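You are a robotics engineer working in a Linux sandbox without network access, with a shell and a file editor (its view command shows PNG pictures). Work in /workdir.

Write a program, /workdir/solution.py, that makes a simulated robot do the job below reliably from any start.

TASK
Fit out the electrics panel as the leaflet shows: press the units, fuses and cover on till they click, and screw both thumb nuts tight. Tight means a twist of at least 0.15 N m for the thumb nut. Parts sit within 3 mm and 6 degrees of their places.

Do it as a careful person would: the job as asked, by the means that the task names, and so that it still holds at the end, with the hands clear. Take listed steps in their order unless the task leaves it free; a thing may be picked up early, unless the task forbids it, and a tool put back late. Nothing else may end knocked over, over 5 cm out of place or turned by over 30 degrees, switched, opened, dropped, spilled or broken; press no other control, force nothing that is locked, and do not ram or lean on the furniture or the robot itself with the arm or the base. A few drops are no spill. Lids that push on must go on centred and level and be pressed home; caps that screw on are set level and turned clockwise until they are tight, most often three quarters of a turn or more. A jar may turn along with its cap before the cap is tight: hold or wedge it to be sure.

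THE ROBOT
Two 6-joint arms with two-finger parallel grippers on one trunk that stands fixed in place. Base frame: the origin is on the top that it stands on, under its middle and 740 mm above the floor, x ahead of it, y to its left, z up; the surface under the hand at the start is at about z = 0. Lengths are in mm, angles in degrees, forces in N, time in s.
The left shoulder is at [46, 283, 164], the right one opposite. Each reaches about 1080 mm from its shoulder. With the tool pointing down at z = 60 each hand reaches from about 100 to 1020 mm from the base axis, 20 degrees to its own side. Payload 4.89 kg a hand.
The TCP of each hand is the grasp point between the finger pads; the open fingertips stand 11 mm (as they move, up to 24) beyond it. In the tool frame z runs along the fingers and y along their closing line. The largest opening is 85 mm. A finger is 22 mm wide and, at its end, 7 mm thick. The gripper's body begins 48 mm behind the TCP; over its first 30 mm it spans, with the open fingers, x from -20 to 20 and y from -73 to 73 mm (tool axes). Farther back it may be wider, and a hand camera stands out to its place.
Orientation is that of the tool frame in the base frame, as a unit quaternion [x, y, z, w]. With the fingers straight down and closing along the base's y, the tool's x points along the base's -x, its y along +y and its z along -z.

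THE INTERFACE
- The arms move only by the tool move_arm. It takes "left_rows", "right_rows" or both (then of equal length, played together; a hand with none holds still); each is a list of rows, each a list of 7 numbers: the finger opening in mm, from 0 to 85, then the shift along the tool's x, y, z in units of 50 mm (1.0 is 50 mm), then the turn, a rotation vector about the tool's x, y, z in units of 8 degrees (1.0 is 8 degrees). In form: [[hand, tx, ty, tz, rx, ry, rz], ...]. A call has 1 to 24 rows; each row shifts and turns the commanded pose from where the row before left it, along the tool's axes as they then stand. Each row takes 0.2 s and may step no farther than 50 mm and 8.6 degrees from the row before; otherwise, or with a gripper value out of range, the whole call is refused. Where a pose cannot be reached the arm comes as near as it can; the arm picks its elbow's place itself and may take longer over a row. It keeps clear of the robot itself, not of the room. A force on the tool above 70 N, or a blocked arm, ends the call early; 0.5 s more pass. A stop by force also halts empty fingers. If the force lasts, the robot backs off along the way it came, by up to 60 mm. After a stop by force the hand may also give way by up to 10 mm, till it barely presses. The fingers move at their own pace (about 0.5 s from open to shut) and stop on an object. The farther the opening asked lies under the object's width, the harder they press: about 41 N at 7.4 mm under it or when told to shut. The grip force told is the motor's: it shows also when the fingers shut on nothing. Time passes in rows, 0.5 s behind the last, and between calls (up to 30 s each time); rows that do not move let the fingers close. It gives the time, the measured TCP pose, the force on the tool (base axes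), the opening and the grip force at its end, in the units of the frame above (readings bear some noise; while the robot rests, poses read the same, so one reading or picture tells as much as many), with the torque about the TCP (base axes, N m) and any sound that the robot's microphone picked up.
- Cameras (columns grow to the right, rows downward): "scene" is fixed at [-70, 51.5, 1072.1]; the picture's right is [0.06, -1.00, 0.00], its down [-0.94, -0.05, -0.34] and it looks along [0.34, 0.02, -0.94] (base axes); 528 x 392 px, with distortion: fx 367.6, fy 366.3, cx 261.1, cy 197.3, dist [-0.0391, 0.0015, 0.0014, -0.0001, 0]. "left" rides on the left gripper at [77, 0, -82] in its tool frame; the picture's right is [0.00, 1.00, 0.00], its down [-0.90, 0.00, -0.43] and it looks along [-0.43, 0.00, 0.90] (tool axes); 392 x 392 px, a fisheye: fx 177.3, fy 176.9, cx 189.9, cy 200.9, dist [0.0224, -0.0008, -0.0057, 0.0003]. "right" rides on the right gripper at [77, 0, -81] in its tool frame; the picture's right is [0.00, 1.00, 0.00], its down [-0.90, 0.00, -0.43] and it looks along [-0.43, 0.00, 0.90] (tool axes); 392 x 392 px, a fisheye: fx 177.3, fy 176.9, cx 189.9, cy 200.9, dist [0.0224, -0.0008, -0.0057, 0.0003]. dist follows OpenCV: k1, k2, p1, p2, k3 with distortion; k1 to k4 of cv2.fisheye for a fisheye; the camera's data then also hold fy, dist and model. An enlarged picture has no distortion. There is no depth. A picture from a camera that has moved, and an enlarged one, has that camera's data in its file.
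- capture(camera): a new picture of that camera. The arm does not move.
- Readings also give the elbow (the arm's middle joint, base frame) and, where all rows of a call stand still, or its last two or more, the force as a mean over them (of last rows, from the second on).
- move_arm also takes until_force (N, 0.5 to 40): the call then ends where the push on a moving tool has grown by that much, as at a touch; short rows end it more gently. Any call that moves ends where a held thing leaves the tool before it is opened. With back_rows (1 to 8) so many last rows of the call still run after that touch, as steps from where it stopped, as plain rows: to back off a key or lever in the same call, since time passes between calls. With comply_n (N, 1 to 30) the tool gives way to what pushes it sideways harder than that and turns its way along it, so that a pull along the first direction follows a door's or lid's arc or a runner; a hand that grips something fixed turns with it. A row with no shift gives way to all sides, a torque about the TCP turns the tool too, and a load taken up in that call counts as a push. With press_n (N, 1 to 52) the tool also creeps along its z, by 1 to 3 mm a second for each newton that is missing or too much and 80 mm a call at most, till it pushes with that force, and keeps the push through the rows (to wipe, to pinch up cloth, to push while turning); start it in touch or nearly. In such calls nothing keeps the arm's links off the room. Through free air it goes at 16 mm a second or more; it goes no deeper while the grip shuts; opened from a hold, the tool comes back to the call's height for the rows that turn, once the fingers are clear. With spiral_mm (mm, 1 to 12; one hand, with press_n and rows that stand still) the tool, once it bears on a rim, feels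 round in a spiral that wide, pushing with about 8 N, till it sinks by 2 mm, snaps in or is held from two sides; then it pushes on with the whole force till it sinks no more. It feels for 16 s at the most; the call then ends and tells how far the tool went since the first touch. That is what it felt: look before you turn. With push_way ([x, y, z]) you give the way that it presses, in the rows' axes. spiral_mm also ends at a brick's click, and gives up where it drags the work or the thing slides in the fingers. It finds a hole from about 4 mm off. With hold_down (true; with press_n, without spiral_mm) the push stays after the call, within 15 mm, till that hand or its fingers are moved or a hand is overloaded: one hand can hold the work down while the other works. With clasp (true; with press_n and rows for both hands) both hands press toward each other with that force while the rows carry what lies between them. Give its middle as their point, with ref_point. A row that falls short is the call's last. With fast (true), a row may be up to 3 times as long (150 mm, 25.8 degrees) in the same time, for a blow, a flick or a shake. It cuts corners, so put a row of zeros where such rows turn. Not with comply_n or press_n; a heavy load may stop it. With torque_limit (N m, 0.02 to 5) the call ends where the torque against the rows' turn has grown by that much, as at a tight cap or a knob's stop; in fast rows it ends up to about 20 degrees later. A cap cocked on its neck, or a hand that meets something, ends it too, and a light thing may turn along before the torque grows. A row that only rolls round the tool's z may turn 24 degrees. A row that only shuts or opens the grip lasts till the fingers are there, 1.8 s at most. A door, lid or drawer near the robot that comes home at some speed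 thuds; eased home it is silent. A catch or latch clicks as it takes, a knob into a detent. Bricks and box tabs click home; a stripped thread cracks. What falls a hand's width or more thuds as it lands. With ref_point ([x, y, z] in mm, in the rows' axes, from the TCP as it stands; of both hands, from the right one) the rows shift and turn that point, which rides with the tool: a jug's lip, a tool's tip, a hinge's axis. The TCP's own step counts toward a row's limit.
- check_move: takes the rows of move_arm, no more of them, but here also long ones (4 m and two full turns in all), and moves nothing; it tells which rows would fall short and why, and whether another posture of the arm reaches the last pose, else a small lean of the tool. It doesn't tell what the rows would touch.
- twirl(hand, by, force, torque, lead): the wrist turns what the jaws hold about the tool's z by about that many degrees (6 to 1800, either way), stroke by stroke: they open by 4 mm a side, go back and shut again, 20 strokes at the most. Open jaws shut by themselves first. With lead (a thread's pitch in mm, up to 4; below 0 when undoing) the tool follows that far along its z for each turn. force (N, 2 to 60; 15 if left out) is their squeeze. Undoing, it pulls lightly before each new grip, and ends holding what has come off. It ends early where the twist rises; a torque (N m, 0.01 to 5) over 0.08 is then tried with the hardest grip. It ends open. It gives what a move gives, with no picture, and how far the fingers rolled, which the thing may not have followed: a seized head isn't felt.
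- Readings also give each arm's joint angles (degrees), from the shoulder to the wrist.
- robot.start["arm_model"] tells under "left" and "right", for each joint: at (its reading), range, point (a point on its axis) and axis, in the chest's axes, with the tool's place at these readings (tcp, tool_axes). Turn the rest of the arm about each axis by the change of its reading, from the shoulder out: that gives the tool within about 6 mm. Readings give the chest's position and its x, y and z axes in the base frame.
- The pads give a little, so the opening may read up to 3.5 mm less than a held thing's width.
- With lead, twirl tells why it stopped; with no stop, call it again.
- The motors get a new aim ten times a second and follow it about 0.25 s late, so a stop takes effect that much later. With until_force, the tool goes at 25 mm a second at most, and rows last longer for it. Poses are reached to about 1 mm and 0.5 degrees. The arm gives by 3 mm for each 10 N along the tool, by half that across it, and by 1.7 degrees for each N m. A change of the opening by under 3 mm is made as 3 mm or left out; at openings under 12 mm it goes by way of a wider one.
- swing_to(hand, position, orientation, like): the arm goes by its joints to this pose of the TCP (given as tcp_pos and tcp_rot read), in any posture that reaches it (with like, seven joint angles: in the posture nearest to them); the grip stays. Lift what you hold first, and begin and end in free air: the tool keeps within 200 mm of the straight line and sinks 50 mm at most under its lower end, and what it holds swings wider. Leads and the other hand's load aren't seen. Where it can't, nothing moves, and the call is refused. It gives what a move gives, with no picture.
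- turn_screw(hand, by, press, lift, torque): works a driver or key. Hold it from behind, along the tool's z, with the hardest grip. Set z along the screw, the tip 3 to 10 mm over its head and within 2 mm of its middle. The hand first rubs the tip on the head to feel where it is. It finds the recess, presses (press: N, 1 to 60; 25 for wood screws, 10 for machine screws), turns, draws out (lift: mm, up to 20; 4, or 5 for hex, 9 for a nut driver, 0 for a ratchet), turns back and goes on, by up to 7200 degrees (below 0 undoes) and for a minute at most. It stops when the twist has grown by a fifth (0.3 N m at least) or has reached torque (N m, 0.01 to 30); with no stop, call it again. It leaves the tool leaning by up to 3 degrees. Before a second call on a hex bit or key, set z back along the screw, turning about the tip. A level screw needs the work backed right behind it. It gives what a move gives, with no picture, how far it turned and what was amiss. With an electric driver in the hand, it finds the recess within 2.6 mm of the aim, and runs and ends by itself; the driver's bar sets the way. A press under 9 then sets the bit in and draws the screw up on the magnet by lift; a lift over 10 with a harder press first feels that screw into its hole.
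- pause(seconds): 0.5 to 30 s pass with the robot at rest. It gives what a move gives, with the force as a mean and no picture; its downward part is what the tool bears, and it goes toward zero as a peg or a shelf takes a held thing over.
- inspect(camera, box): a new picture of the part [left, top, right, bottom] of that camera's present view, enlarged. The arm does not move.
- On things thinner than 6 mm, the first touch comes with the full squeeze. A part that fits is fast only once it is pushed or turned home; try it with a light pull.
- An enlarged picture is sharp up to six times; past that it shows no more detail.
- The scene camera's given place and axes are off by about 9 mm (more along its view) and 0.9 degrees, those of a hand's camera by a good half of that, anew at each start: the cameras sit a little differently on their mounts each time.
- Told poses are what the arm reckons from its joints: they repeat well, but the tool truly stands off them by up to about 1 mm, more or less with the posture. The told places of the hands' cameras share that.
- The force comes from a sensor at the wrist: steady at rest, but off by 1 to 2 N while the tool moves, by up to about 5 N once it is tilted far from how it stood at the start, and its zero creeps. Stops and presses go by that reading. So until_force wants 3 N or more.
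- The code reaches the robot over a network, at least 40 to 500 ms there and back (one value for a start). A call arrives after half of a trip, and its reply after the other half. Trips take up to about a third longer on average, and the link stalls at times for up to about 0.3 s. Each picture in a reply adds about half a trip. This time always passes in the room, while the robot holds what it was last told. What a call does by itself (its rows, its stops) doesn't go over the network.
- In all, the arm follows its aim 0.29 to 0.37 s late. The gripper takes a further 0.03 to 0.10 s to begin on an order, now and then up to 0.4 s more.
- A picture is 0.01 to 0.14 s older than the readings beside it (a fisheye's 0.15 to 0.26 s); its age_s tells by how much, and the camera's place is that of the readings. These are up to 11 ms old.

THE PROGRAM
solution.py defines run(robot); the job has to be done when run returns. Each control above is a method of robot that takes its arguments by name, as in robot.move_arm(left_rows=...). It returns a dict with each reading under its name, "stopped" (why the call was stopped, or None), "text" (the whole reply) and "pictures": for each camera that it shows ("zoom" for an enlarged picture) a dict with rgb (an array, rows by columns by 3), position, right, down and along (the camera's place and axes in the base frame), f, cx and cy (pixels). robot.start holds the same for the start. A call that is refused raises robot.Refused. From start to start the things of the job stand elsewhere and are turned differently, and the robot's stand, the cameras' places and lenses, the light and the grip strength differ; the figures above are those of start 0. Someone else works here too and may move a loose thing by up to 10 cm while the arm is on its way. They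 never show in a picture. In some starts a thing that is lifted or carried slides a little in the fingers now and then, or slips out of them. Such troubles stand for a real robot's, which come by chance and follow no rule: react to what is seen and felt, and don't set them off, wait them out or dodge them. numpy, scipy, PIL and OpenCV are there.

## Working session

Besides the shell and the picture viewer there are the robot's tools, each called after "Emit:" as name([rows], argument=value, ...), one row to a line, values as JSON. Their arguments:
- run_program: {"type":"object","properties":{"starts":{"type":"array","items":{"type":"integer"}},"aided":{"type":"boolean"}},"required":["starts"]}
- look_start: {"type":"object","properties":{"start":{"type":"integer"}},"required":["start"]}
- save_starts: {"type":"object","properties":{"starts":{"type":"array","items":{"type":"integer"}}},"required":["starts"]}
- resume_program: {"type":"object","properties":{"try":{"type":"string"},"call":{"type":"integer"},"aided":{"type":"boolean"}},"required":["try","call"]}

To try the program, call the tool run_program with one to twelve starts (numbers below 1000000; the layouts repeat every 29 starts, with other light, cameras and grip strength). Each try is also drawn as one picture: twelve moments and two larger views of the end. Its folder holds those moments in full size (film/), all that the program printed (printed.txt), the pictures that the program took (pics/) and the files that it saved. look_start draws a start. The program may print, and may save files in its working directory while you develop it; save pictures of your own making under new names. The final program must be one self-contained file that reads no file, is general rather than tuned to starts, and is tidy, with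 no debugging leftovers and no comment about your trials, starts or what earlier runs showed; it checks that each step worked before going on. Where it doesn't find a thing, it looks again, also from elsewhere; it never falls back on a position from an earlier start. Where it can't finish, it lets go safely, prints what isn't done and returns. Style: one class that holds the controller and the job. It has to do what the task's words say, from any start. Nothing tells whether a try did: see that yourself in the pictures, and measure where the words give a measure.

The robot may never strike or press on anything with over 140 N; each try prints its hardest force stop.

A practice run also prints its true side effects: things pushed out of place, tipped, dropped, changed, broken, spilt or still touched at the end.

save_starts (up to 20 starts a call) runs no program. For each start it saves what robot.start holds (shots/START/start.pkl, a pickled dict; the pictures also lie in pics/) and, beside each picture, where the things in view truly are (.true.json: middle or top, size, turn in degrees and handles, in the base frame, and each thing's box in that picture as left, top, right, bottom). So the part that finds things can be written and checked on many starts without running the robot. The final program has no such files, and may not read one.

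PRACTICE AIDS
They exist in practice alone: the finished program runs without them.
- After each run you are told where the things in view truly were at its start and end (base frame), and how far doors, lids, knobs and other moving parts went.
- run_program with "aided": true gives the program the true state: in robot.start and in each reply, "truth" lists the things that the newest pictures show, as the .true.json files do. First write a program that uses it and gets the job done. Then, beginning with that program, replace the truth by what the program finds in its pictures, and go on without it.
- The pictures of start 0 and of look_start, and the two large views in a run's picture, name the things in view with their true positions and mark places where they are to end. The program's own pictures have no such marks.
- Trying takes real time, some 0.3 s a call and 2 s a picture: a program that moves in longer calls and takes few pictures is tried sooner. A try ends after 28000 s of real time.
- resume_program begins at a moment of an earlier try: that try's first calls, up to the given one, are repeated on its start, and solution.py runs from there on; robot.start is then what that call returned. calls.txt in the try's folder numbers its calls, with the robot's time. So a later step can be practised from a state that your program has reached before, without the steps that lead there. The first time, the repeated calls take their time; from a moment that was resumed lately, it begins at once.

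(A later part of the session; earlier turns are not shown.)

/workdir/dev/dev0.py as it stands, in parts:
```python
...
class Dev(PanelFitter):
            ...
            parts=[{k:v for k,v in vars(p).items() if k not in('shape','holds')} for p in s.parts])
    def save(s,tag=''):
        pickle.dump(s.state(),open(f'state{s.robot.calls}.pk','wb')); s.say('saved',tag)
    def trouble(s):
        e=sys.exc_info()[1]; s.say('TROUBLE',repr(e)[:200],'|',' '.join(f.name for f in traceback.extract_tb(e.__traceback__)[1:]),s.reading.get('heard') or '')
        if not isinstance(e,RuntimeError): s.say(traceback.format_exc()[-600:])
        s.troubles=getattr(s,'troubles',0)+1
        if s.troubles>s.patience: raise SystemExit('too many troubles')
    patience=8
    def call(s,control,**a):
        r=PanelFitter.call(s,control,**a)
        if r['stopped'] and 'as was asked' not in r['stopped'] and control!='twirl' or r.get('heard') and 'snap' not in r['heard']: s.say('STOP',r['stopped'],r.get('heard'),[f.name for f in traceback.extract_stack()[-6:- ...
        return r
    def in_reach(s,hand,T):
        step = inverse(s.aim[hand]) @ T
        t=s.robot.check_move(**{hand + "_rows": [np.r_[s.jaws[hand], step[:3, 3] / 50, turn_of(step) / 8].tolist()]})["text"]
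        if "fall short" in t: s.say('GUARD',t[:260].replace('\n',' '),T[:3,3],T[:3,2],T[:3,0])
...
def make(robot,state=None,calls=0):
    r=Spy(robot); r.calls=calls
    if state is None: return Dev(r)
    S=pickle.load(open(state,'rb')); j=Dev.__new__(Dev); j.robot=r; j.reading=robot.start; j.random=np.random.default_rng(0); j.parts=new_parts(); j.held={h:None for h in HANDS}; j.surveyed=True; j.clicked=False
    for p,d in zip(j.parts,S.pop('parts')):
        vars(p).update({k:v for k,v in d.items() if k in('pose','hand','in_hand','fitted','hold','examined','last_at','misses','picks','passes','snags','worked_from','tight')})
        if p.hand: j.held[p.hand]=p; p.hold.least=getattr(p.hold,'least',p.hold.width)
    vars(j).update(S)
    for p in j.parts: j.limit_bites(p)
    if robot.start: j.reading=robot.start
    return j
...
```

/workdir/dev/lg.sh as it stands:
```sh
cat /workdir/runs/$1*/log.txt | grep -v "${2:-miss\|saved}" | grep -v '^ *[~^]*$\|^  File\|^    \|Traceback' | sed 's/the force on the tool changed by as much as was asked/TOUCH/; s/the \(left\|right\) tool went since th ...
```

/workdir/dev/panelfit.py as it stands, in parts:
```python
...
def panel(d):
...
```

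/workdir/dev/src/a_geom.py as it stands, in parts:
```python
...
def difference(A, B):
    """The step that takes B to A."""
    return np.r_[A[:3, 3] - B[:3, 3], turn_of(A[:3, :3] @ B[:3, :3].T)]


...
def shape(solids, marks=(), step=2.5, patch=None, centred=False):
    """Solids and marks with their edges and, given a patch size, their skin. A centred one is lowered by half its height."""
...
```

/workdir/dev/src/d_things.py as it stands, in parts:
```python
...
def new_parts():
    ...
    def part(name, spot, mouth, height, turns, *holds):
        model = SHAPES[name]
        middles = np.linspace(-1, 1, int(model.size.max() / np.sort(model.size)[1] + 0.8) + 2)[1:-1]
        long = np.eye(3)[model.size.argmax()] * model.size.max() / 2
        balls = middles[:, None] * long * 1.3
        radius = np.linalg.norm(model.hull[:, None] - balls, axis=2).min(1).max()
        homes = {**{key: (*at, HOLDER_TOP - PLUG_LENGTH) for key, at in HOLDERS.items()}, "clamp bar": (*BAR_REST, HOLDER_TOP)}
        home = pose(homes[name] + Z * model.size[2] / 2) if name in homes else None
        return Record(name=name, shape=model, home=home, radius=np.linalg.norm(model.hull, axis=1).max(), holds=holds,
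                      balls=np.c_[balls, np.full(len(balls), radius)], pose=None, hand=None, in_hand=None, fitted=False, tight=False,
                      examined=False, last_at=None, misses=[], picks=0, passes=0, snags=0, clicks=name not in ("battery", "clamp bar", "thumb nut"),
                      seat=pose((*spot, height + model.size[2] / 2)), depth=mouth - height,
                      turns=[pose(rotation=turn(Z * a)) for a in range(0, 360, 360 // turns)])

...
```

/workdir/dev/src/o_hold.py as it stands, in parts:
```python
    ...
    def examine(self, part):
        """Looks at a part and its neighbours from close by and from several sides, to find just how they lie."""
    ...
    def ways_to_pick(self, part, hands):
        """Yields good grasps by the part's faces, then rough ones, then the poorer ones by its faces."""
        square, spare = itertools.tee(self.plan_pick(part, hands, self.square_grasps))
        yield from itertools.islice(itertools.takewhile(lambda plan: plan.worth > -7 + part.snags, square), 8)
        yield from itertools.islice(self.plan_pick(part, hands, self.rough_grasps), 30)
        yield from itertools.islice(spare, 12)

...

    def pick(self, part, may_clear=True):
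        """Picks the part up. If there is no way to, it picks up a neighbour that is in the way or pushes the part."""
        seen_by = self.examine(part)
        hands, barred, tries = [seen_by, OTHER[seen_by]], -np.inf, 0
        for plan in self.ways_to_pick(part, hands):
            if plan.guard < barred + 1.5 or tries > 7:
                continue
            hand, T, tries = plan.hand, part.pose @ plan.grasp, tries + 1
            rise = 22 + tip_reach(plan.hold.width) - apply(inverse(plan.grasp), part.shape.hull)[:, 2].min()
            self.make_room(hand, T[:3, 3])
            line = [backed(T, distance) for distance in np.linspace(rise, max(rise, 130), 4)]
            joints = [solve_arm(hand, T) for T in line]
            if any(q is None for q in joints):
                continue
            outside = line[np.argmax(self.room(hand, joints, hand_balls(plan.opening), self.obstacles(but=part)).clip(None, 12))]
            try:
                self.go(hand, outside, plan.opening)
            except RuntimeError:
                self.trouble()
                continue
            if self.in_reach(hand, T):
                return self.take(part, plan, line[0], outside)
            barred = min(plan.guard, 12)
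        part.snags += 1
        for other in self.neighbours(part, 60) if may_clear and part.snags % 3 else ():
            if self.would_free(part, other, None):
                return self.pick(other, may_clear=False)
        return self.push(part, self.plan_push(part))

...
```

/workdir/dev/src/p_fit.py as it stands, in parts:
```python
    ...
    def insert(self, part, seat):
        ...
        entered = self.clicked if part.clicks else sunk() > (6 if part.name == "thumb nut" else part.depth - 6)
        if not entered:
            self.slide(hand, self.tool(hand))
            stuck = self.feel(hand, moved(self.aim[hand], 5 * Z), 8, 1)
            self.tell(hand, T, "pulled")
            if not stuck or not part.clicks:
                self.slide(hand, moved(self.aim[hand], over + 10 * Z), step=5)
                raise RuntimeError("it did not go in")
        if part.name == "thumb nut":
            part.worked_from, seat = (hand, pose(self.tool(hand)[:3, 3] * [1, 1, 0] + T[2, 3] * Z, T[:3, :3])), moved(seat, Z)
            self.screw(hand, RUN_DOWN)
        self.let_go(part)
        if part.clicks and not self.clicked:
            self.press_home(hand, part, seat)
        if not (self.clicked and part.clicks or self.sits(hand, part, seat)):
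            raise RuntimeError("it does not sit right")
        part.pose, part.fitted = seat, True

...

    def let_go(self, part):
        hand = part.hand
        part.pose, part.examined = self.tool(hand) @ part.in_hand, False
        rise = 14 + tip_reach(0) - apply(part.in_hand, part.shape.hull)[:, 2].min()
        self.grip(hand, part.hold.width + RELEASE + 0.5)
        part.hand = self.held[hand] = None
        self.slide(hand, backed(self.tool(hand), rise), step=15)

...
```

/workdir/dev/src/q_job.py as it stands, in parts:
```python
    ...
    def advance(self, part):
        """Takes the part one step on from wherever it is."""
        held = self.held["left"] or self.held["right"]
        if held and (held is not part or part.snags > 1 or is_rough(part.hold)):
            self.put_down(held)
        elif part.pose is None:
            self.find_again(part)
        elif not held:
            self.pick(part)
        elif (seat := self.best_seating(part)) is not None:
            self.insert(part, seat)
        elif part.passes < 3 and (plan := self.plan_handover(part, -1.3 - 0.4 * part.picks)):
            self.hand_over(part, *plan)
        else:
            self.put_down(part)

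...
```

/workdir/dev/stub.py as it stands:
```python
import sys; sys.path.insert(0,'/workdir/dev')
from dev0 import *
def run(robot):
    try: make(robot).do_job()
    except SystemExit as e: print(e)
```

View /workdir/runs/027_start11/film.png

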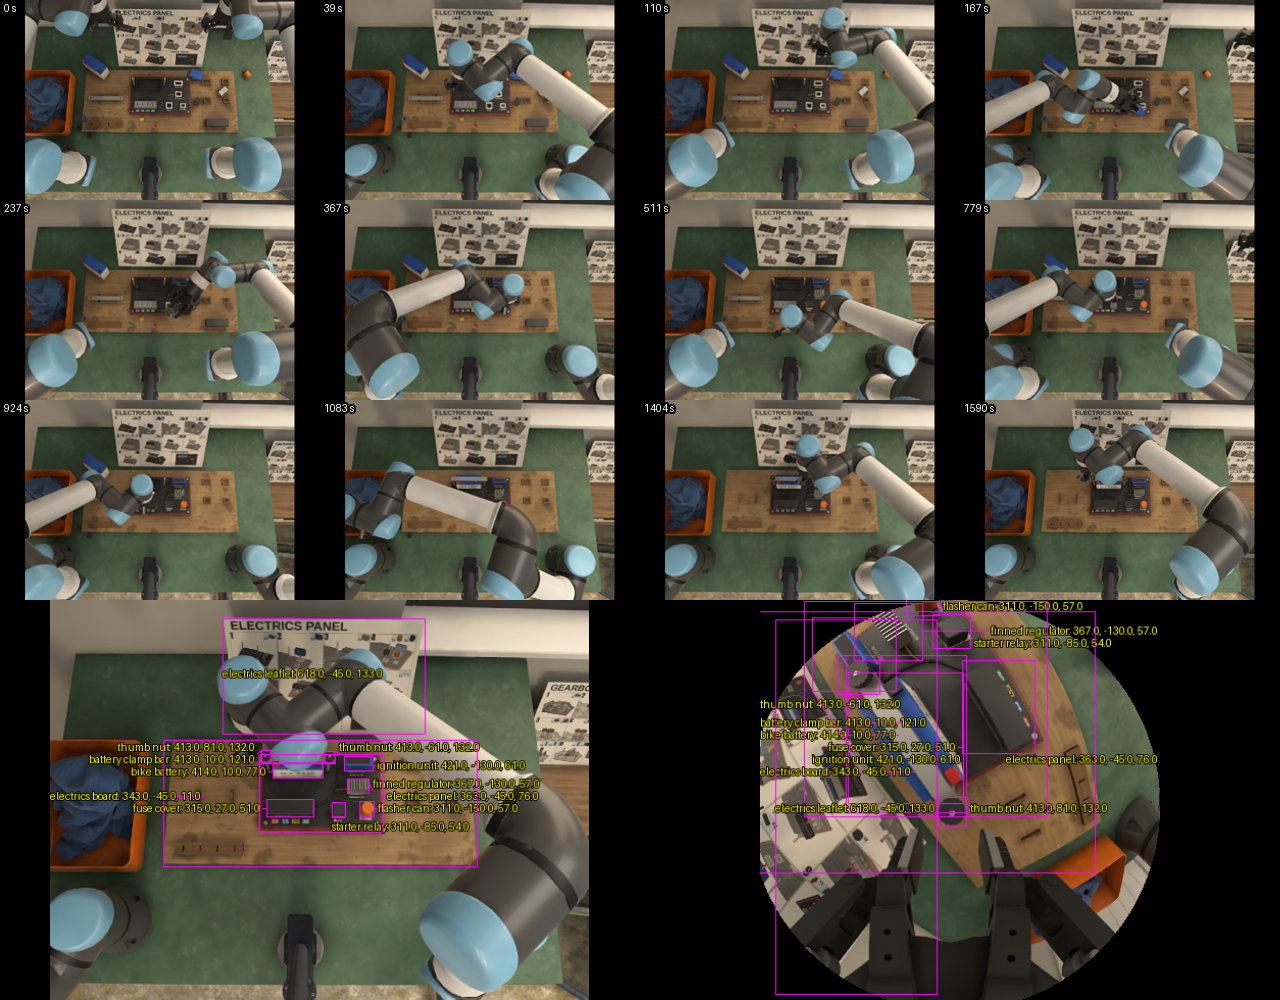

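```bash
cd /workdir/dev; python - <<'EOF'
s=open('src/o_hold.py').read()
s=s.replace('''        seen_by = self.examine(part)
        hands, barred, tries = [seen_by, OTHER[seen_by]], -np.inf, 0
''','''        barred, tries = -np.inf, 0
''').replace('''    def pick(self, part, may_clear=True):
        """Picks the part up. If there is no way to, it picks up a neighbour that is in the way or pushes the part."""
''','''    def pick(self, part, seen_by, may_clear=True):
        """Picks the part up. If there is no way to, it picks up a neighbour that is in the way or pushes the part."""
''').replace("for plan in self.ways_to_pick(part, hands):\n            if plan.guard","for plan in self.ways_to_pick(part, [seen_by, OTHER[seen_by]]):\n            if plan.guard")
s=s.replace("return self.pick(other, may_clear=False)","return self.pick(other, self.examine(other), may_clear=False)")
open('src/o_hold.py','w').write(s)
s=open('src/q_job.py').read()
s=s.replace('''            self.pick(part)
''','''            seen_by = self.examine(part)
            part.fitted = part.entered and self.is_home(part, seen_by)
            if not part.fitted:
                self.pick(part, seen_by)
''')
open('src/q_job.py','w').write(s)
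s=open('src/p_fit.py').read()
s=s.replace('''        if part.name == "thumb nut":
            part.worked_from''','''        part.entered = True
        if part.name == "thumb nut":
            part.worked_from''')
s=s.replace('''    def let_go(self, part):''','''    def is_home(self, part, hand):
        """Whether the part, as the hand has just examined it, sits in its place; a nut may be higher on its stud."""
        misses = np.array([difference(part.pose, self.panel[hand] @ part.seat @ turned) for turned in part.turns])
        if part.name == "thumb nut":
            return np.linalg.norm(misses[0, :2]) < 2.5 and abs(misses[0, 2]) < 9
        return np.linalg.norm(misses[0, :3]) < 2.6 and (part.name == "flasher" or np.linalg.norm(misses[:, 3:], axis=1).min() < 5)

    def let_go(self, part):''')
open('src/p_fit.py','w').write(s)
s=open('src/d_things.py').read()
s=s.replace("fitted=False, tight=False,","entered=False, fitted=False, tight=False,")
open('src/d_things.py','w').write(s)
s=open('dev0.py').read()
s=s.replace("patience=8","patience=10").replace("'worked_from','tight')","'worked_from','tight','entered')")
open('dev0.py','w').write(s)
EOF
grep -n "entered" src/*.py | cut -c1-150; cp stub.py ../solution.py
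```

```text
src/d_things.py:83:                      balls=np.c_[balls, np.full(len(balls), radius)], pose=None, hand=None, in_hand=None, entered=False, fitted=Fa
src/p_fit.py:62:        entered = self.clicked if part.clicks else sunk() > (6 if part.name == "thumb nut" else part.depth - 6)
src/p_fit.py:63:        if not entered:
src/p_fit.py:70:        part.entered = True
src/q_job.py:15:            part.fitted = part.entered and self.is_home(part, seen_by)
```

Emit:
run_program(starts=[0,3,8,13,12,14], aided=true)

```text
start 0: the program ran to its end; ended at 928 s after 520 calls; force stops 0; side effects: el flasher on the floor; picture: runs/028_start0/film.png
truly, at the start (base frame, mm): bike battery middle [459.0, 393.0, 58.0], turned -16.0 degrees; battery clamp bar middle [348.0, 317.0, 26.0], turned -90.0 degrees; thumb nut middle [171.0, 259.0, 7.0], turned 170.0 degrees; thumb nut middle [139.0, 91.0, 7.0], turned 59.0 degrees; red blade fuse middle [145.0, 300.0, 3.0], turned 61.0 degrees; blue blade fuse middle [194.0, 308.0, 15.0], turned 20.0 degrees; yellow blade fuse middle [110.0, 14.0, 3.0], turned 157.0 degrees; green blade fuse middle [241.0, 440.0, 3.0], turned -130.0 degrees; fuse cover middle [233.0, -210.0, 25.0], turned -90.0 degrees; ignition unit middle [448.0, -215.0, 38.0], turned 41.0 degrees; finned regulator middle [399.0, -291.0, 25.0], turned 117.0 degrees; starter relay middle [463.0, -129.0, 26.0], turned -142.0 degrees; flasher can middle [463.0, -339.0, 22.0], turned -75.0 degrees; electrics leaflet middle [617.0, 52.0, 133.0], turned -88.0 degrees; electrics panel middle [363.0, 55.0, 76.0], turned -90.0 degrees; electrics board middle [343.0, 55.0, 11.0], turned -90.0 degrees
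truly, at the end (base frame, mm): bike battery middle [459.0, 393.0, 58.0], turned -16.0 degrees; battery clamp bar middle [348.0, 317.0, 26.0], turned -90.0 degrees; thumb nut middle [171.0, 259.0, 7.0], turned 170.0 degrees; thumb nut middle [139.0, 91.0, 7.0], turned 59.0 degrees; red blade fuse middle [145.0, 300.0, 3.0], turned 61.0 degrees; blue blade fuse middle [194.0, 308.0, 15.0], turned 20.0 degrees; yellow blade fuse middle [110.0, 14.0, 3.0], turned 157.0 degrees; green blade fuse middle [241.0, 440.0, 3.0], turned -130.0 degrees; fuse cover middle [233.0, -210.0, 25.0], turned -90.0 degrees; ignition unit middle [421.0, -30.0, 61.0], turned 90.0 degrees; finned regulator middle [367.0, -30.0, 57.0], turned -90.0 degrees; starter relay middle [463.0, -129.0, 26.0], turned -143.0 degrees; flasher can middle [-123.0, 72.0, -725.0], turned -172.0 degrees; blue work shirt middle [430.0, 587.0, 48.0], its own corners (two of the hem, then the upper outer ends) [[428.0, 682.0, 8.0], [449.0, 575.0, 6.0], [305.0, 675.0, 16.0], [495.0, 653.0, 5.0]], the middle of its top edge [390.0, 478.0, 8.0], 12% lying open; orange washing basket middle [407.0, 581.0, 43.0], turned -94.0 degrees; electrics leaflet middle [617.0, 52.0, 133.0], turned -88.0 degrees
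flasher: it did not go in
flasher: it did not go in
flasher: it did not go in
flasher: it did not go in
flasher: the left hand was stopped: stopped in row 6 (left hand): the held thing left the tool; the commanded pose is now the measured one
flasher: it was not made out from close by
flasher: it was not made out from close by
flasher: it was not made out from close by
flasher: it is nowhere to be seen
flasher: it is nowhere to be seen
flasher: it was not made out from close by
too many troubles

start 3: the program ran to its end; ended at 1774 s after 898 calls; force stops 1, the hardest at 70 N; side effects: none; picture: runs/028_start3/film.png
truly, at the start (base frame, mm): bike battery middle [434.0, 143.0, 58.0], turned 134.0 degrees; battery clamp bar middle [348.0, 117.0, 26.0], turned -90.0 degrees; thumb nut middle [248.0, 237.0, 11.0], turned -174.0 degrees; thumb nut middle [142.0, 236.0, 7.0], turned -25.0 degrees; red blade fuse middle [226.0, -34.0, 15.0], turned 29.0 degrees; blue blade fuse middle [290.0, 139.0, 15.0], turned -23.0 degrees; yellow blade fuse middle [217.0, -199.0, 15.0], turned 91.0 degrees; green blade fuse middle [166.0, 91.0, 3.0], turned -85.0 degrees; fuse cover middle [233.0, -410.0, 25.0], turned -90.0 degrees; ignition unit middle [438.0, -370.0, 39.0], turned -90.0 degrees; finned regulator middle [514.0, -437.0, 21.0], turned 153.0 degrees; starter relay middle [377.0, -397.0, 26.0], turned -91.0 degrees; flasher can middle [349.0, -509.0, 27.0], turned -163.0 degrees; electrics leaflet middle [617.0, -162.0, 133.0], turned -90.0 degrees; electrics panel middle [363.0, -145.0, 76.0], turned -90.0 degrees; electrics board middle [343.0, -145.0, 11.0], turned -90.0 degrees
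truly, at the end (base frame, mm): bike battery middle [414.0, -89.0, 77.0], turned -90.0 degrees; battery clamp bar middle [413.0, -90.0, 121.0], turned -90.0 degrees; thumb nut middle [413.0, -161.0, 132.0], turned -97.0 degrees; thumb nut middle [413.0, -19.0, 132.0], turned -88.0 degrees; red blade fuse middle [315.0, -37.0, 49.0], turned -90.0 degrees; blue blade fuse middle [315.0, -61.0, 49.0], turned -90.0 degrees; yellow blade fuse middle [315.0, -85.0, 49.0], turned -90.0 degrees; green blade fuse middle [315.0, -109.0, 49.0], turned 90.0 degrees; fuse cover middle [315.0, -73.0, 51.0], turned -90.0 degrees; ignition unit middle [421.0, -230.0, 61.0], turned 90.0 degrees; finned regulator middle [367.0, -230.0, 57.0], turned -90.0 degrees; starter relay middle [311.0, -185.0, 54.0], turned 90.0 degrees; flasher can middle [311.0, -250.0, 57.0], turned 90.0 degrees; blue work shirt middle [372.0, 390.0, 48.0], its own corners (two of the hem, then the upper outer ends) [[358.0, 484.0, 8.0], [392.0, 381.0, 6.0], [237.0, 462.0, 16.0], [428.0, 463.0, 5.0]], the middle of its top edge [346.0, 277.0, 8.0], 12% lying open; orange washing basket middle [350.0, 381.0, 43.0], turned -87.0 degrees
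flasher: it was not made out from close by
relay: it was not made out from close by
relay: it was not made out from close by
green fuse: the fingers did not shut on it
green fuse: it was not made out from close by
green fuse: the fingers did not shut on it
thumb nut: it was not made out from close by
tighten: the nut did not get tight
The panel is fitted out.

start 8: the program ran to its end; ended at 925 s after 474 calls; force stops 0; side effects: el flasher is still touched; picture: runs/028_start8/film.png
truly, at the start (base frame, mm): bike battery middle [467.0, 304.0, 58.0], turned 23.0 degrees; battery clamp bar middle [348.0, 217.0, 26.0], turned -90.0 degrees; thumb nut middle [295.0, 342.0, 7.0], turned 169.0 degrees; thumb nut middle [165.0, 250.0, 7.0], turned 95.0 degrees; red blade fuse middle [178.0, -57.0, 3.0], turned -67.0 degrees; blue blade fuse middle [138.0, 247.0, 3.0], turned -76.0 degrees; yellow blade fuse middle [255.0, 319.0, 15.0], turned 98.0 degrees; green blade fuse middle [270.0, 197.0, 15.0], turned 140.0 degrees; fuse cover middle [233.0, -310.0, 25.0], turned -90.0 degrees; ignition unit middle [465.0, -304.0, 38.0], turned -46.0 degrees; finned regulator middle [433.0, -415.0, 25.0], turned 139.0 degrees; starter relay middle [343.0, -270.0, 32.0], turned -90.0 degrees; flasher can middle [389.0, -316.0, 27.0], turned 49.0 degrees; electrics leaflet middle [620.0, -29.0, 133.0], turned -91.0 degrees; electrics panel middle [363.0, -45.0, 76.0], turned -90.0 degrees; electrics board middle [343.0, -45.0, 11.0], turned -90.0 degrees
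truly, at the end (base frame, mm): bike battery middle [467.0, 304.0, 58.0], turned 23.0 degrees; battery clamp bar middle [348.0, 217.0, 26.0], turned -90.0 degrees; thumb nut middle [295.0, 342.0, 7.0], turned 169.0 degrees; thumb nut middle [165.0, 250.0, 7.0], turned 95.0 degrees; red blade fuse middle [178.0, -57.0, 3.0], turned -67.0 degrees; blue blade fuse middle [138.0, 247.0, 3.0], turned -76.0 degrees; yellow blade fuse middle [255.0, 320.0, 15.0], turned 98.0 degrees; green blade fuse middle [269.0, 197.0, 15.0], turned 140.0 degrees; fuse cover middle [233.0, -310.0, 25.0], turned -90.0 degrees; finned regulator middle [367.0, -130.0, 57.0], turned -90.0 degrees; starter relay middle [343.0, -270.0, 32.0], turned -90.0 degrees; flasher can middle [322.0, -149.0, 91.0], turned -22.0 degrees; electrics panel middle [363.0, -45.0, 76.0], turned -90.0 degrees; electrics board middle [343.0, -45.0, 11.0], turned -90.0 degrees; electrics leaflet middle [620.0, -29.0, 133.0], turned -91.0 degrees
flasher: it did not go in
flasher: it did not go in
flasher: it did not go in
flasher: it did not go in
flasher: it did not go in
flasher: it did not go in
flasher: it did not go in
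flasher: it did not go in
flasher: it did not go in
flasher: it did not go in
flasher: it did not go in
too many troubles

start 13: the program ran to its end; ended at 2026 s after 934 calls; force stops 0; side effects: none; picture: runs/028_start13/film.png
truly, at the start (base frame, mm): bike battery middle [463.0, 365.0, 58.0], turned 120.0 degrees; battery clamp bar middle [348.0, 317.0, 26.0], turned -90.0 degrees; thumb nut middle [283.0, 242.0, 19.0], turned 167.0 degrees; thumb nut middle [192.0, 254.0, 19.0], turned -145.0 degrees; red blade fuse middle [161.0, 42.0, 3.0], turned -16.0 degrees; blue blade fuse middle [212.0, 436.0, 3.0], turned -139.0 degrees; yellow blade fuse middle [214.0, 200.0, 15.0], turned 175.0 degrees; green blade fuse middle [239.0, 411.0, 15.0], turned -20.0 degrees; fuse cover middle [233.0, -210.0, 25.0], turned -90.0 degrees; ignition unit middle [482.0, -148.0, 24.0], turned -91.0 degrees; finned regulator middle [366.0, -304.0, 25.0], turned -145.0 degrees; starter relay middle [299.0, -126.0, 26.0], turned 74.0 degrees; flasher can middle [379.0, -230.0, 27.0], turned 134.0 degrees; electrics leaflet middle [629.0, 66.0, 133.0], turned -89.0 degrees; electrics panel middle [363.0, 55.0, 76.0], turned -90.0 degrees; electrics board middle [343.0, 55.0, 11.0], turned -90.0 degrees
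truly, at the end (base frame, mm): bike battery middle [413.0, 110.0, 77.0], turned -90.0 degrees; battery clamp bar middle [413.0, 110.0, 122.0], turned -90.0 degrees; thumb nut middle [413.0, 181.0, 132.0], turned 37.0 degrees; thumb nut middle [413.0, 39.0, 134.0], turned 176.0 degrees; fuse cover middle [315.0, 127.0, 51.0], turned -90.0 degrees; ignition unit middle [421.0, -30.0, 61.0], turned 90.0 degrees; finned regulator middle [367.0, -30.0, 57.0], turned -90.0 degrees; starter relay middle [311.0, 15.0, 54.0], turned 90.0 degrees; flasher can middle [311.0, -50.0, 57.0], turned 90.0 degrees; electrics panel middle [363.0, 55.0, 76.0], turned -90.0 degrees; electrics board middle [343.0, 55.0, 11.0], turned -90.0 degrees; electrics leaflet middle [629.0, 66.0, 133.0], turned -89.0 degrees; blue work shirt middle [351.0, 593.0, 48.0], its own corners (two of the hem, then the upper outer ends) [[343.0, 688.0, 8.0], [370.0, 583.0, 6.0], [220.0, 673.0, 16.0], [411.0, 663.0, 5.0]], the middle of its top edge [318.0, 482.0, 8.0], 12% lying open; orange washing basket middle [328.0, 585.0, 43.0], turned -90.0 degrees
blue fuse: it is no longer where it was
blue fuse: it is no longer where it was
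blue fuse: it is no longer where it was
blue fuse: it is no longer where it was
blue fuse: it is no longer where it was
blue fuse: it is no longer where it was
blue fuse: it is no longer where it was
battery: it is no longer where it was
tighten: the nut did not get tight
tighten: the nut did not get tight
tighten: the nut did not get tight
too many troubles

start 12: the program ran to its end; ended at 1245 s after 591 calls; force stops 0; side effects: none; picture: runs/028_start12/film.png
truly, at the start (base frame, mm): bike battery middle [512.0, 281.0, 56.0], turned -142.0 degrees; battery clamp bar middle [348.0, 267.0, 26.0], turned -90.0 degrees; thumb nut middle [282.0, 196.0, 19.0], turned 88.0 degrees; thumb nut middle [138.0, 264.0, 7.0], turned 79.0 degrees; red blade fuse middle [106.0, 156.0, 3.0], turned -156.0 degrees; blue blade fuse middle [178.0, 381.0, 3.0], turned 54.0 degrees; yellow blade fuse middle [174.0, 419.0, 3.0], turned 130.0 degrees; green blade fuse middle [190.0, 46.0, 15.0], turned 175.0 degrees; fuse cover middle [233.0, -260.0, 25.0], turned -90.0 degrees; ignition unit middle [494.0, -189.0, 24.0], turned -88.0 degrees; finned regulator middle [507.0, -306.0, 22.0], turned 100.0 degrees; starter relay middle [392.0, -267.0, 26.0], turned 4.0 degrees; flasher can middle [389.0, -340.0, 27.0], turned 68.0 degrees; electrics leaflet middle [618.0, 5.0, 133.0], turned -90.0 degrees; electrics panel middle [363.0, 5.0, 76.0], turned -90.0 degrees; blue work shirt middle [424.0, 517.0, 48.0], its own corners (two of the hem, then the upper outer ends) [[419.0, 611.0, 8.0], [443.0, 506.0, 6.0], [296.0, 600.0, 16.0], [486.0, 584.0, 5.0]], the middle of its top edge [388.0, 407.0, 8.0], 12% lying open
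truly, at the end (base frame, mm): bike battery middle [513.0, 281.0, 56.0], turned -142.0 degrees; battery clamp bar middle [348.0, 267.0, 26.0], turned -90.0 degrees; thumb nut middle [282.0, 196.0, 19.0], turned 88.0 degrees; thumb nut middle [138.0, 264.0, 7.0], turned 79.0 degrees; red blade fuse middle [316.0, 113.0, 49.0], turned 87.0 degrees; blue blade fuse middle [305.0, 94.0, 49.0], turned 86.0 degrees; yellow blade fuse middle [147.0, 422.0, 3.0], turned 82.0 degrees; green blade fuse middle [190.0, 46.0, 15.0], turned 179.0 degrees; fuse cover middle [233.0, -260.0, 25.0], turned -90.0 degrees; ignition unit middle [421.0, -80.0, 61.0], turned -90.0 degrees; finned regulator middle [367.0, -80.0, 57.0], turned -90.0 degrees; starter relay middle [311.0, -35.0, 54.0], turned -90.0 degrees; flasher can middle [311.0, -100.0, 57.0], turned -90.0 degrees; blue work shirt middle [425.0, 518.0, 48.0], its own corners (two of the hem, then the upper outer ends) [[420.0, 613.0, 8.0], [444.0, 507.0, 6.0], [297.0, 602.0, 16.0], [488.0, 585.0, 5.0]], the middle of its top edge [388.0, 408.0, 8.0], 12% lying open; orange washing basket middle [402.0, 511.0, 43.0], turned -92.0 degrees; electrics panel middle [363.0, 5.0, 76.0], turned -90.0 degrees
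yellow fuse: the fingers did not shut on it
yellow fuse: there is no clear way for the left hand
yellow fuse: it was not made out from close by
yellow fuse: no way was found to grasp it
yellow fuse: no way was found to grasp it
yellow fuse: no way was found to grasp it
yellow fuse: no way was found to grasp it
yellow fuse: no way was found to grasp it
yellow fuse: no way was found to grasp it
yellow fuse: no way was found to grasp it
too many troubles

start 14: the program ran to its end; ended at 953 s after 462 calls; force stops 0; side effects: none; picture: runs/028_start14/film.png
truly, at the start (base frame, mm): bike battery middle [441.0, 276.0, 58.0], turned 84.0 degrees; battery clamp bar middle [348.0, 217.0, 26.0], turned -90.0 degrees; thumb nut middle [217.0, 69.0, 19.0], turned 28.0 degrees; thumb nut middle [204.0, 335.0, 10.0], turned 19.0 degrees; red blade fuse middle [142.0, 293.0, 3.0], turned -151.0 degrees; blue blade fuse middle [158.0, 368.0, 3.0], turned 75.0 degrees; yellow blade fuse middle [221.0, -131.0, 15.0], turned 39.0 degrees; green blade fuse middle [131.0, 49.0, 3.0], turned 118.0 degrees; fuse cover middle [128.0, -201.0, 13.0], turned -54.0 degrees; ignition unit middle [481.0, -312.0, 24.0], turned 166.0 degrees; finned regulator middle [357.0, -435.0, 18.0], turned 170.0 degrees; starter relay middle [368.0, -302.0, 26.0], turned 7.0 degrees; flasher can middle [374.0, -368.0, 27.0], turned -103.0 degrees; electrics leaflet middle [633.0, 13.0, 133.0], turned -90.0 degrees; electrics panel middle [363.0, -45.0, 76.0], turned -90.0 degrees; electrics board middle [343.0, -45.0, 11.0], turned -90.0 degrees
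truly, at the end (base frame, mm): bike battery middle [441.0, 276.0, 58.0], turned 84.0 degrees; battery clamp bar middle [348.0, 217.0, 26.0], turned -90.0 degrees; thumb nut middle [217.0, 69.0, 19.0], turned 28.0 degrees; thumb nut middle [204.0, 335.0, 10.0], turned 19.0 degrees; red blade fuse middle [315.0, 63.0, 49.0], turned -90.0 degrees; blue blade fuse middle [152.0, 387.0, 3.0], turned 96.0 degrees; yellow blade fuse middle [222.0, -131.0, 15.0], turned 39.0 degrees; green blade fuse middle [131.0, 49.0, 3.0], turned 118.0 degrees; fuse cover middle [128.0, -201.0, 13.0], turned -54.0 degrees; ignition unit middle [421.0, -130.0, 61.0], turned -90.0 degrees; finned regulator middle [367.0, -130.0, 57.0], turned 90.0 degrees; starter relay middle [311.0, -85.0, 54.0], turned -90.0 degrees; flasher can middle [311.0, -150.0, 57.0], turned 91.0 degrees; orange washing basket middle [329.0, 492.0, 43.0], turned -92.0 degrees; blue work shirt middle [352.0, 500.0, 48.0], its own corners (two of the hem, then the upper outer ends) [[348.0, 594.0, 8.0], [371.0, 488.0, 6.0], [225.0, 584.0, 16.0], [415.0, 567.0, 5.0]], the middle of its top edge [315.0, 390.0, 8.0], 12% lying open; electrics board middle [343.0, -45.0, 11.0], turned -90.0 degrees
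blue fuse: the fingers did not shut on it
blue fuse: it was not made out from close by
blue fuse: no way was found to grasp it
blue fuse: no way was found to grasp it
blue fuse: no way was found to grasp it
blue fuse: no way was found to grasp it
blue fuse: no way was found to grasp it
blue fuse: no way was found to grasp it
blue fuse: no way was found to grasp it
blue fuse: no way was found to grasp it
blue fuse: no way was found to grasp it
too many troubles
```

```bash
cd /workdir/dev; sh lg.sh 028_start8 "miss\|saved\|STOP\|pulled\|panel" 170 | sed -n '/----- flasher/,$p' | head -44; echo; sh lg.sh 028_start0 "miss\|saved\|STOP\|pulled\|panel" 170 | sed -n '/----- flasher/,$p' | head -22
```

```text
[152 284s] ----- flasher
[163 303s] exam relay right q1.03 [343. -270. 31.] err [0.3 0.3 -1.2] tilt 0.2/0 v14
[163 303s] exam flasher right q0.94 [389. -316. 26.] err [0.1 0.2 -0.9] tilt 90.4/90 v15
[166 312s] plan right False -2.13 30 30 [-17.9 -7.7 -0.2] [0.1 -0. -10. ] 185
[168 314s] pre flasher right b0.73 [-0. -0.3 -0. ] [0. -0. 0.] err [-0.1 0. -0.9] tilt 90.4/90 v16
[171 320s] close_on off [0.6 1. -0.3 0.3 -0.3 0. ] F [0.1 0.1 0.4] M [-0.01, 0.02, 0.01] op 44.0 []
[176 326s] held flasher right b0.78 [-0.2 -0.1 -0.5] [-0. 0.1 -0.4] err [0.5 -0.2 -0.2] tilt 90.3/90 v17
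[179 333s] held flasher right b0.81 [0.3 0. -0.3] [-0. 0.3 -0.1] err [1. -0.1 0.1] tilt 25.9/26 v18
[183 340s] taker flasher left b0.84 [-0.3 -0.3 -0.8] [0.1 -0. 0. ] err [0.9 -0.7 0.6] tilt 26.0/26 v19
[186 346s] close_on off [-0.3 -0. 0.2 -0.1 0.2 -0.1] F [-1.4 1.1 -0.4] M [-0.17, -0.2, 0.1] op 42.2 []
[191 352s] held flasher left b0.82 [0.6 0. -0.2] [0.2 0. 0. ] err [0.9 -0.2 1. ] tilt 26.1/26 v20
[198 369s] held flasher left b0.84 [-0. 0. 0.1] [-0. -0.1 0. ] err [-0.4 0.2 0.7] tilt 0.3/0 v21
[202 374s] felt off [0.4 0.3 9.3 -0.2 0.3 0. ] F [-0.9 0. 0.7] M [-0.02, -0.15, 0.0] op 30.0 ['TOUCH']
[203 382s] pressed off [-11.4 -3.4 9.1 -0.4 0.2 0. ] F [-2. 0.7 7.7] M [-0.19, -0.14, -0.02] op 30.0 ['went: [-11.5, -3.6, 0.0]']
[206 387s] TROUBLE RuntimeError('it did not go in') | advance insert 
[210 392s] held flasher left b0.83 [-0. -0. 0.] [0. 0.1 0. ] err [-0.6 0.1 0.5] tilt 0.3/0 v23
[218 402s] felt off [0. 0.3 8.9 0.3 -0.1 -0. ] F [-1.4 0.7 0.3] M [-0.13, -0.21, -0.02] op 29.6 ['TOUCH']
[219 409s] pressed off [11.8 1.3 8.9 0.4 -0.1 -0. ] F [-0.3 1. 7.6] M [-0.03, -0.09, -0.01] op 29.6 ['went: [11.5, 1.1, 0.0]']
[222 414s] TROUBLE RuntimeError('it did not go in') | advance insert 
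[234 440s] exam flasher left q1.14 [434. 158. 33.] err [1.1 0.7 -0.5] tilt 0.1/0 v25
[237 450s] plan left True -0.57 30 30 [0. 0. 13.] [-0. -0. -10.] 276
[239 451s] pre flasher left b0.79 [-0. -1. -0.] [-0. 0. -0.] err [0.2 0.4 -0.5] tilt 0.1/0 v26
[242 457s] close_on off [0.6 0.1 0.1 0.1 0.2 -0.1] F [-0.6 0.7 -0.3] M [-0.1, -0.09, -0.01] op 43.7 []
[247 463s] held flasher left b0.83 [-1. -0.1 -0.8] [-0.2 -0.8 -0. ] err [-0.2 0.9 0.5] tilt 0.8/1 v27
[251 472s] held flasher left b0.87 [0. -0. -0.] [-0.2 0. 0. ] err [0. -0.9 0.4] tilt 0.5/1 v28
[257 480s] felt off [-0.3 0.4 9.2 -0.2 0.1 0.1] F [-0.8 0.5 -0.2] M [-0.06, -0.11, -0.01] op 29.6 ['TOUCH']
[258 488s] pressed off [-10.5 -1.6 9.1 -0.2 -0.1 0.6] F [-2.1 0.9 7.3] M [-0.16, -0.18, -0.02] op 29.6 ['went: [-10.4, -2.0, 0.0]']
[261 493s] TROUBLE RuntimeError('it did not go in') | advance insert 
[266 499s] held flasher left b0.87 [-0.1 -0. -0.1] [-0.1 1.1 -0. ] err [1. -0.8 0.4] tilt 1.2/1 v30
[271 506s] felt off [0.1 -0.3 9.4 0.1 0.3 0.1] F [-0.5 0.1 -0.6] M [-0.04, -0.08, -0.01] op 29.6 ['TOUCH']
[272 524s] pressed off [6.2 -7.4 9.2 0.2 0.4 0.6] F [-0.7 0.4 7.3] M [-0.03, -0.13, -0.03] op 29.6 ['went: [6.3, -7.0, 0.1]']
[275 529s] TROUBLE RuntimeError('it did not go in') | advance insert 
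[287 556s] exam flasher left q1.11 [420. 176. 33.] err [0.4 0.5 -0.5] tilt 0.1/0 v32
[290 562s] plan left True -0.62 30 30 [0. 0. 13.] [0. 0. -10.] 244
[292 564s] pre flasher left b0.81 [-0.1 -0.1 -0. ] [0. 0.1 0.1] err [0.5 0.4 -0.5] tilt 0.1/0 v33
[295 570s] close_on off [0.5 0.8 -0.1 0.1 0.3 -0.1] F [-1.5 0.7 -0.2] M [-0.12, -0.22, 0.0] op 44.4 []
[300 576s] held flasher left b0.84 [0.1 -0.1 -0.3] [-0.6 0.5 -0. ] err [-0. 0.1 -0.1] tilt 0.8/1 v34
[304 583s] held flasher left b0.81 [0.1 0. -0.2] [-0.2 -0.1 0. ] err [-0.6 0.2 0.5] tilt 0.1/0 v35
[310 591s] felt off [0.2 -0.6 8.7 0.1 0.1 -0.2] F [-1.9 0.7 0.8] M [-0.12, -0.25, 0.01] op 30.0 ['TOUCH']
[311 598s] pressed off [-7.4 1.2 8.7 0.1 0.1 0.5] F [-3.1 0.8 7.7] M [-0.05, -0.21, 0.0] op 30.0 ['went: [-7.7, 1.9, 0.0]']
[314 603s] TROUBLE RuntimeError('it did not go in') | advance insert 
[318 607s] held flasher left b0.82 [0. 0. -0.1] [-0. 0. -0.] err [-0.3 -0.3 0.2] tilt 0.0/0 v37
[325 617s] felt off [0.1 -0.6 8.6 -0. 0. 0. ] F [-1.1 0. -0.3] M [-0.05, -0.14, 0.0] op 30.0 ['TOUCH']
[326 624s] pressed off [-12.4 -0.8 8.5 -0.4 -0.3 0.4] F [-2.2 0.4 7.5] M [-0.09, -0.11, 0.0] op 30.0 ['went: [-12.5, -0.4, 0.0]']

[149 241s] ----- flasher
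[159 259s] exam flasher right q1.07 [463. -340. 21.] err [0.1 -1.4 -0.9] tilt 179.7/180 v14
[164 275s] plan right False -1.76 30 30 [-0. 5.1 -7. ] [0. -0.1 -10. ] 242
[166 277s] pre flasher right b0.75 [0.4 0.4 -0. ] [-0. 0. -0.1] err [-0.2 -1.9 -0.9] tilt 179.7/180 v15
[169 282s] close_on off [0.8 -0. 0.9 0.5 -0.1 -0.4] F [-0.1 0.3 0.3] M [-0.03, -0.01, 0.03] op 43.6 []
[174 287s] held flasher right b0.80 [-1.9 0. -0.4] [-0. 0.2 0.1] err [-0. -1.2 -1. ] tilt 179.4/179 v16
[179 300s] held flasher right b0.64 [0.2 -0.1 -0.5] [-0. 0.3 -0. ] err [-0.1 -1.2 0.9] tilt 80.2/81 v17
[184 311s] taker flasher left b0.79 [2.3 -0.3 1.1] [-0.1 -0.1 -0. ] err [1.1 -1. 0.6] tilt 80.2/81 v18
[187 316s] close_on off [-0.5 -0.5 0.5 0.1 0.1 0.1] F [3.2 1. -1.7] M [-0.2, 0.1, -0.44] op 42.0 []
[192 321s] held flasher left b0.82 [-1.4 -0.1 -0.9] [-0.3 0.1 -0. ] err [1.8 -0.5 0.5] tilt 80.3/81 v19
[198 339s] held flasher left b0.84 [0.3 0.1 -0.4] [-0.2 -0.2 0. ] err [0.3 0.1 -0.2] tilt 0.4/0 v20
[207 348s] felt off [-1.1 0.2 9.4 0.1 -0.4 -0. ] F [-0.3 0. 0. ] M [-0.01, -0.05, 0.03] op 29.2 ['TOUCH']
[208 355s] pressed off [0. -0.7 8.5 0.4 0.3 3.9] F [0.8 0.5 8.2] M [-0.02, -0.07, 0.04] op 29.2 ['went: [0.8, -1.0, -1.1]', 'SANK']
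[211 359s] TROUBLE RuntimeError('it did not go in') | advance insert 
[216 364s] held flasher left b0.81 [0.1 0. -0. ] [-0. 0. 0.] err [-0.4 0.8 0.3] tilt 0.1/0 v22
[219 367s] felt off [-0.2 -0.1 9.2 -0.1 -0.1 0.3] F [0.1 -0.2 -0.2] M [0.02, 0.0, 0.06] op 29.2 ['TOUCH']
[220 375s] pressed off [0.3 -1.4 8.5 1.7 0.2 2.5] F [-0.8 1.3 8.5] M [-0.03, -0.02, 0.07] op 29.2 ['went: [0.3, -1.4, -0.4]', 'SANK']
[223 379s] TROUBLE RuntimeError('it did not go in') | advance insert 
[235 404s] exam flasher left q1.16 [437. 270. 33.] err [0.4 0.3 -1. ] tilt 0.1/0 v24
[238 411s] plan left True -0.62 30 30 [0. 0. 13.] [0. 0. -10.] 247
[240 413s] pre flasher left b0.82 [0.3 0.4 -0. ] [0. 0.1 -0. ] err [0.1 -0.1 -1. ] tilt 0.1/0 v25
[243 418s] close_on off [0.3 0.2 -0.1 0.2 0. -0.4] F [0. 0.1 -0.8] M [-0.02, 0.0, 0.05] op 44.0 []
```

```bash
cd /workdir/runs; cat > /workdir/dev/mont.py <<'EOF'
import sys,glob,cv2,numpy as np
# usage: mont.py RUN n n n ... [h=420]
h=420; rows=[[]]; run=None
for a in sys.argv[1:]:
    if a.startswith('h='): h=int(a[2:])
    elif a=='/': rows.append([])
    elif 'start' in a: run=glob.glob(f'/workdir/runs/{a}')[0]
    else:
        f=glob.glob(f'{run}/v{int(a):03d}_*.jpg')[0] if a[0]!='p' else glob.glob(f'{run}/pics/{int(a[1:]):03d}_*.png')[0]
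        im=cv2.imread(f); im=cv2.resize(im,None,fx=h/im.shape[0],fy=h/im.shape[0],interpolation=cv2.INTER_AREA); cv2.putText(im,a,(4,16),0,.55,(0,255,255),1); rows[-1].append(im)
rows=[np.hstack(r) for r in rows]; w=max(r.shape[1] for r in rows)
cv2.imwrite('/tmp/a.png',np.vstack([np.pad(r,((0,0),(0,w-r.shape[1]),(0,0))) for r in rows]))
EOF
python ../dev/mont.py h=340 028_start8 15 17 / 028_start0 14 17
```

```text
(no output)
```

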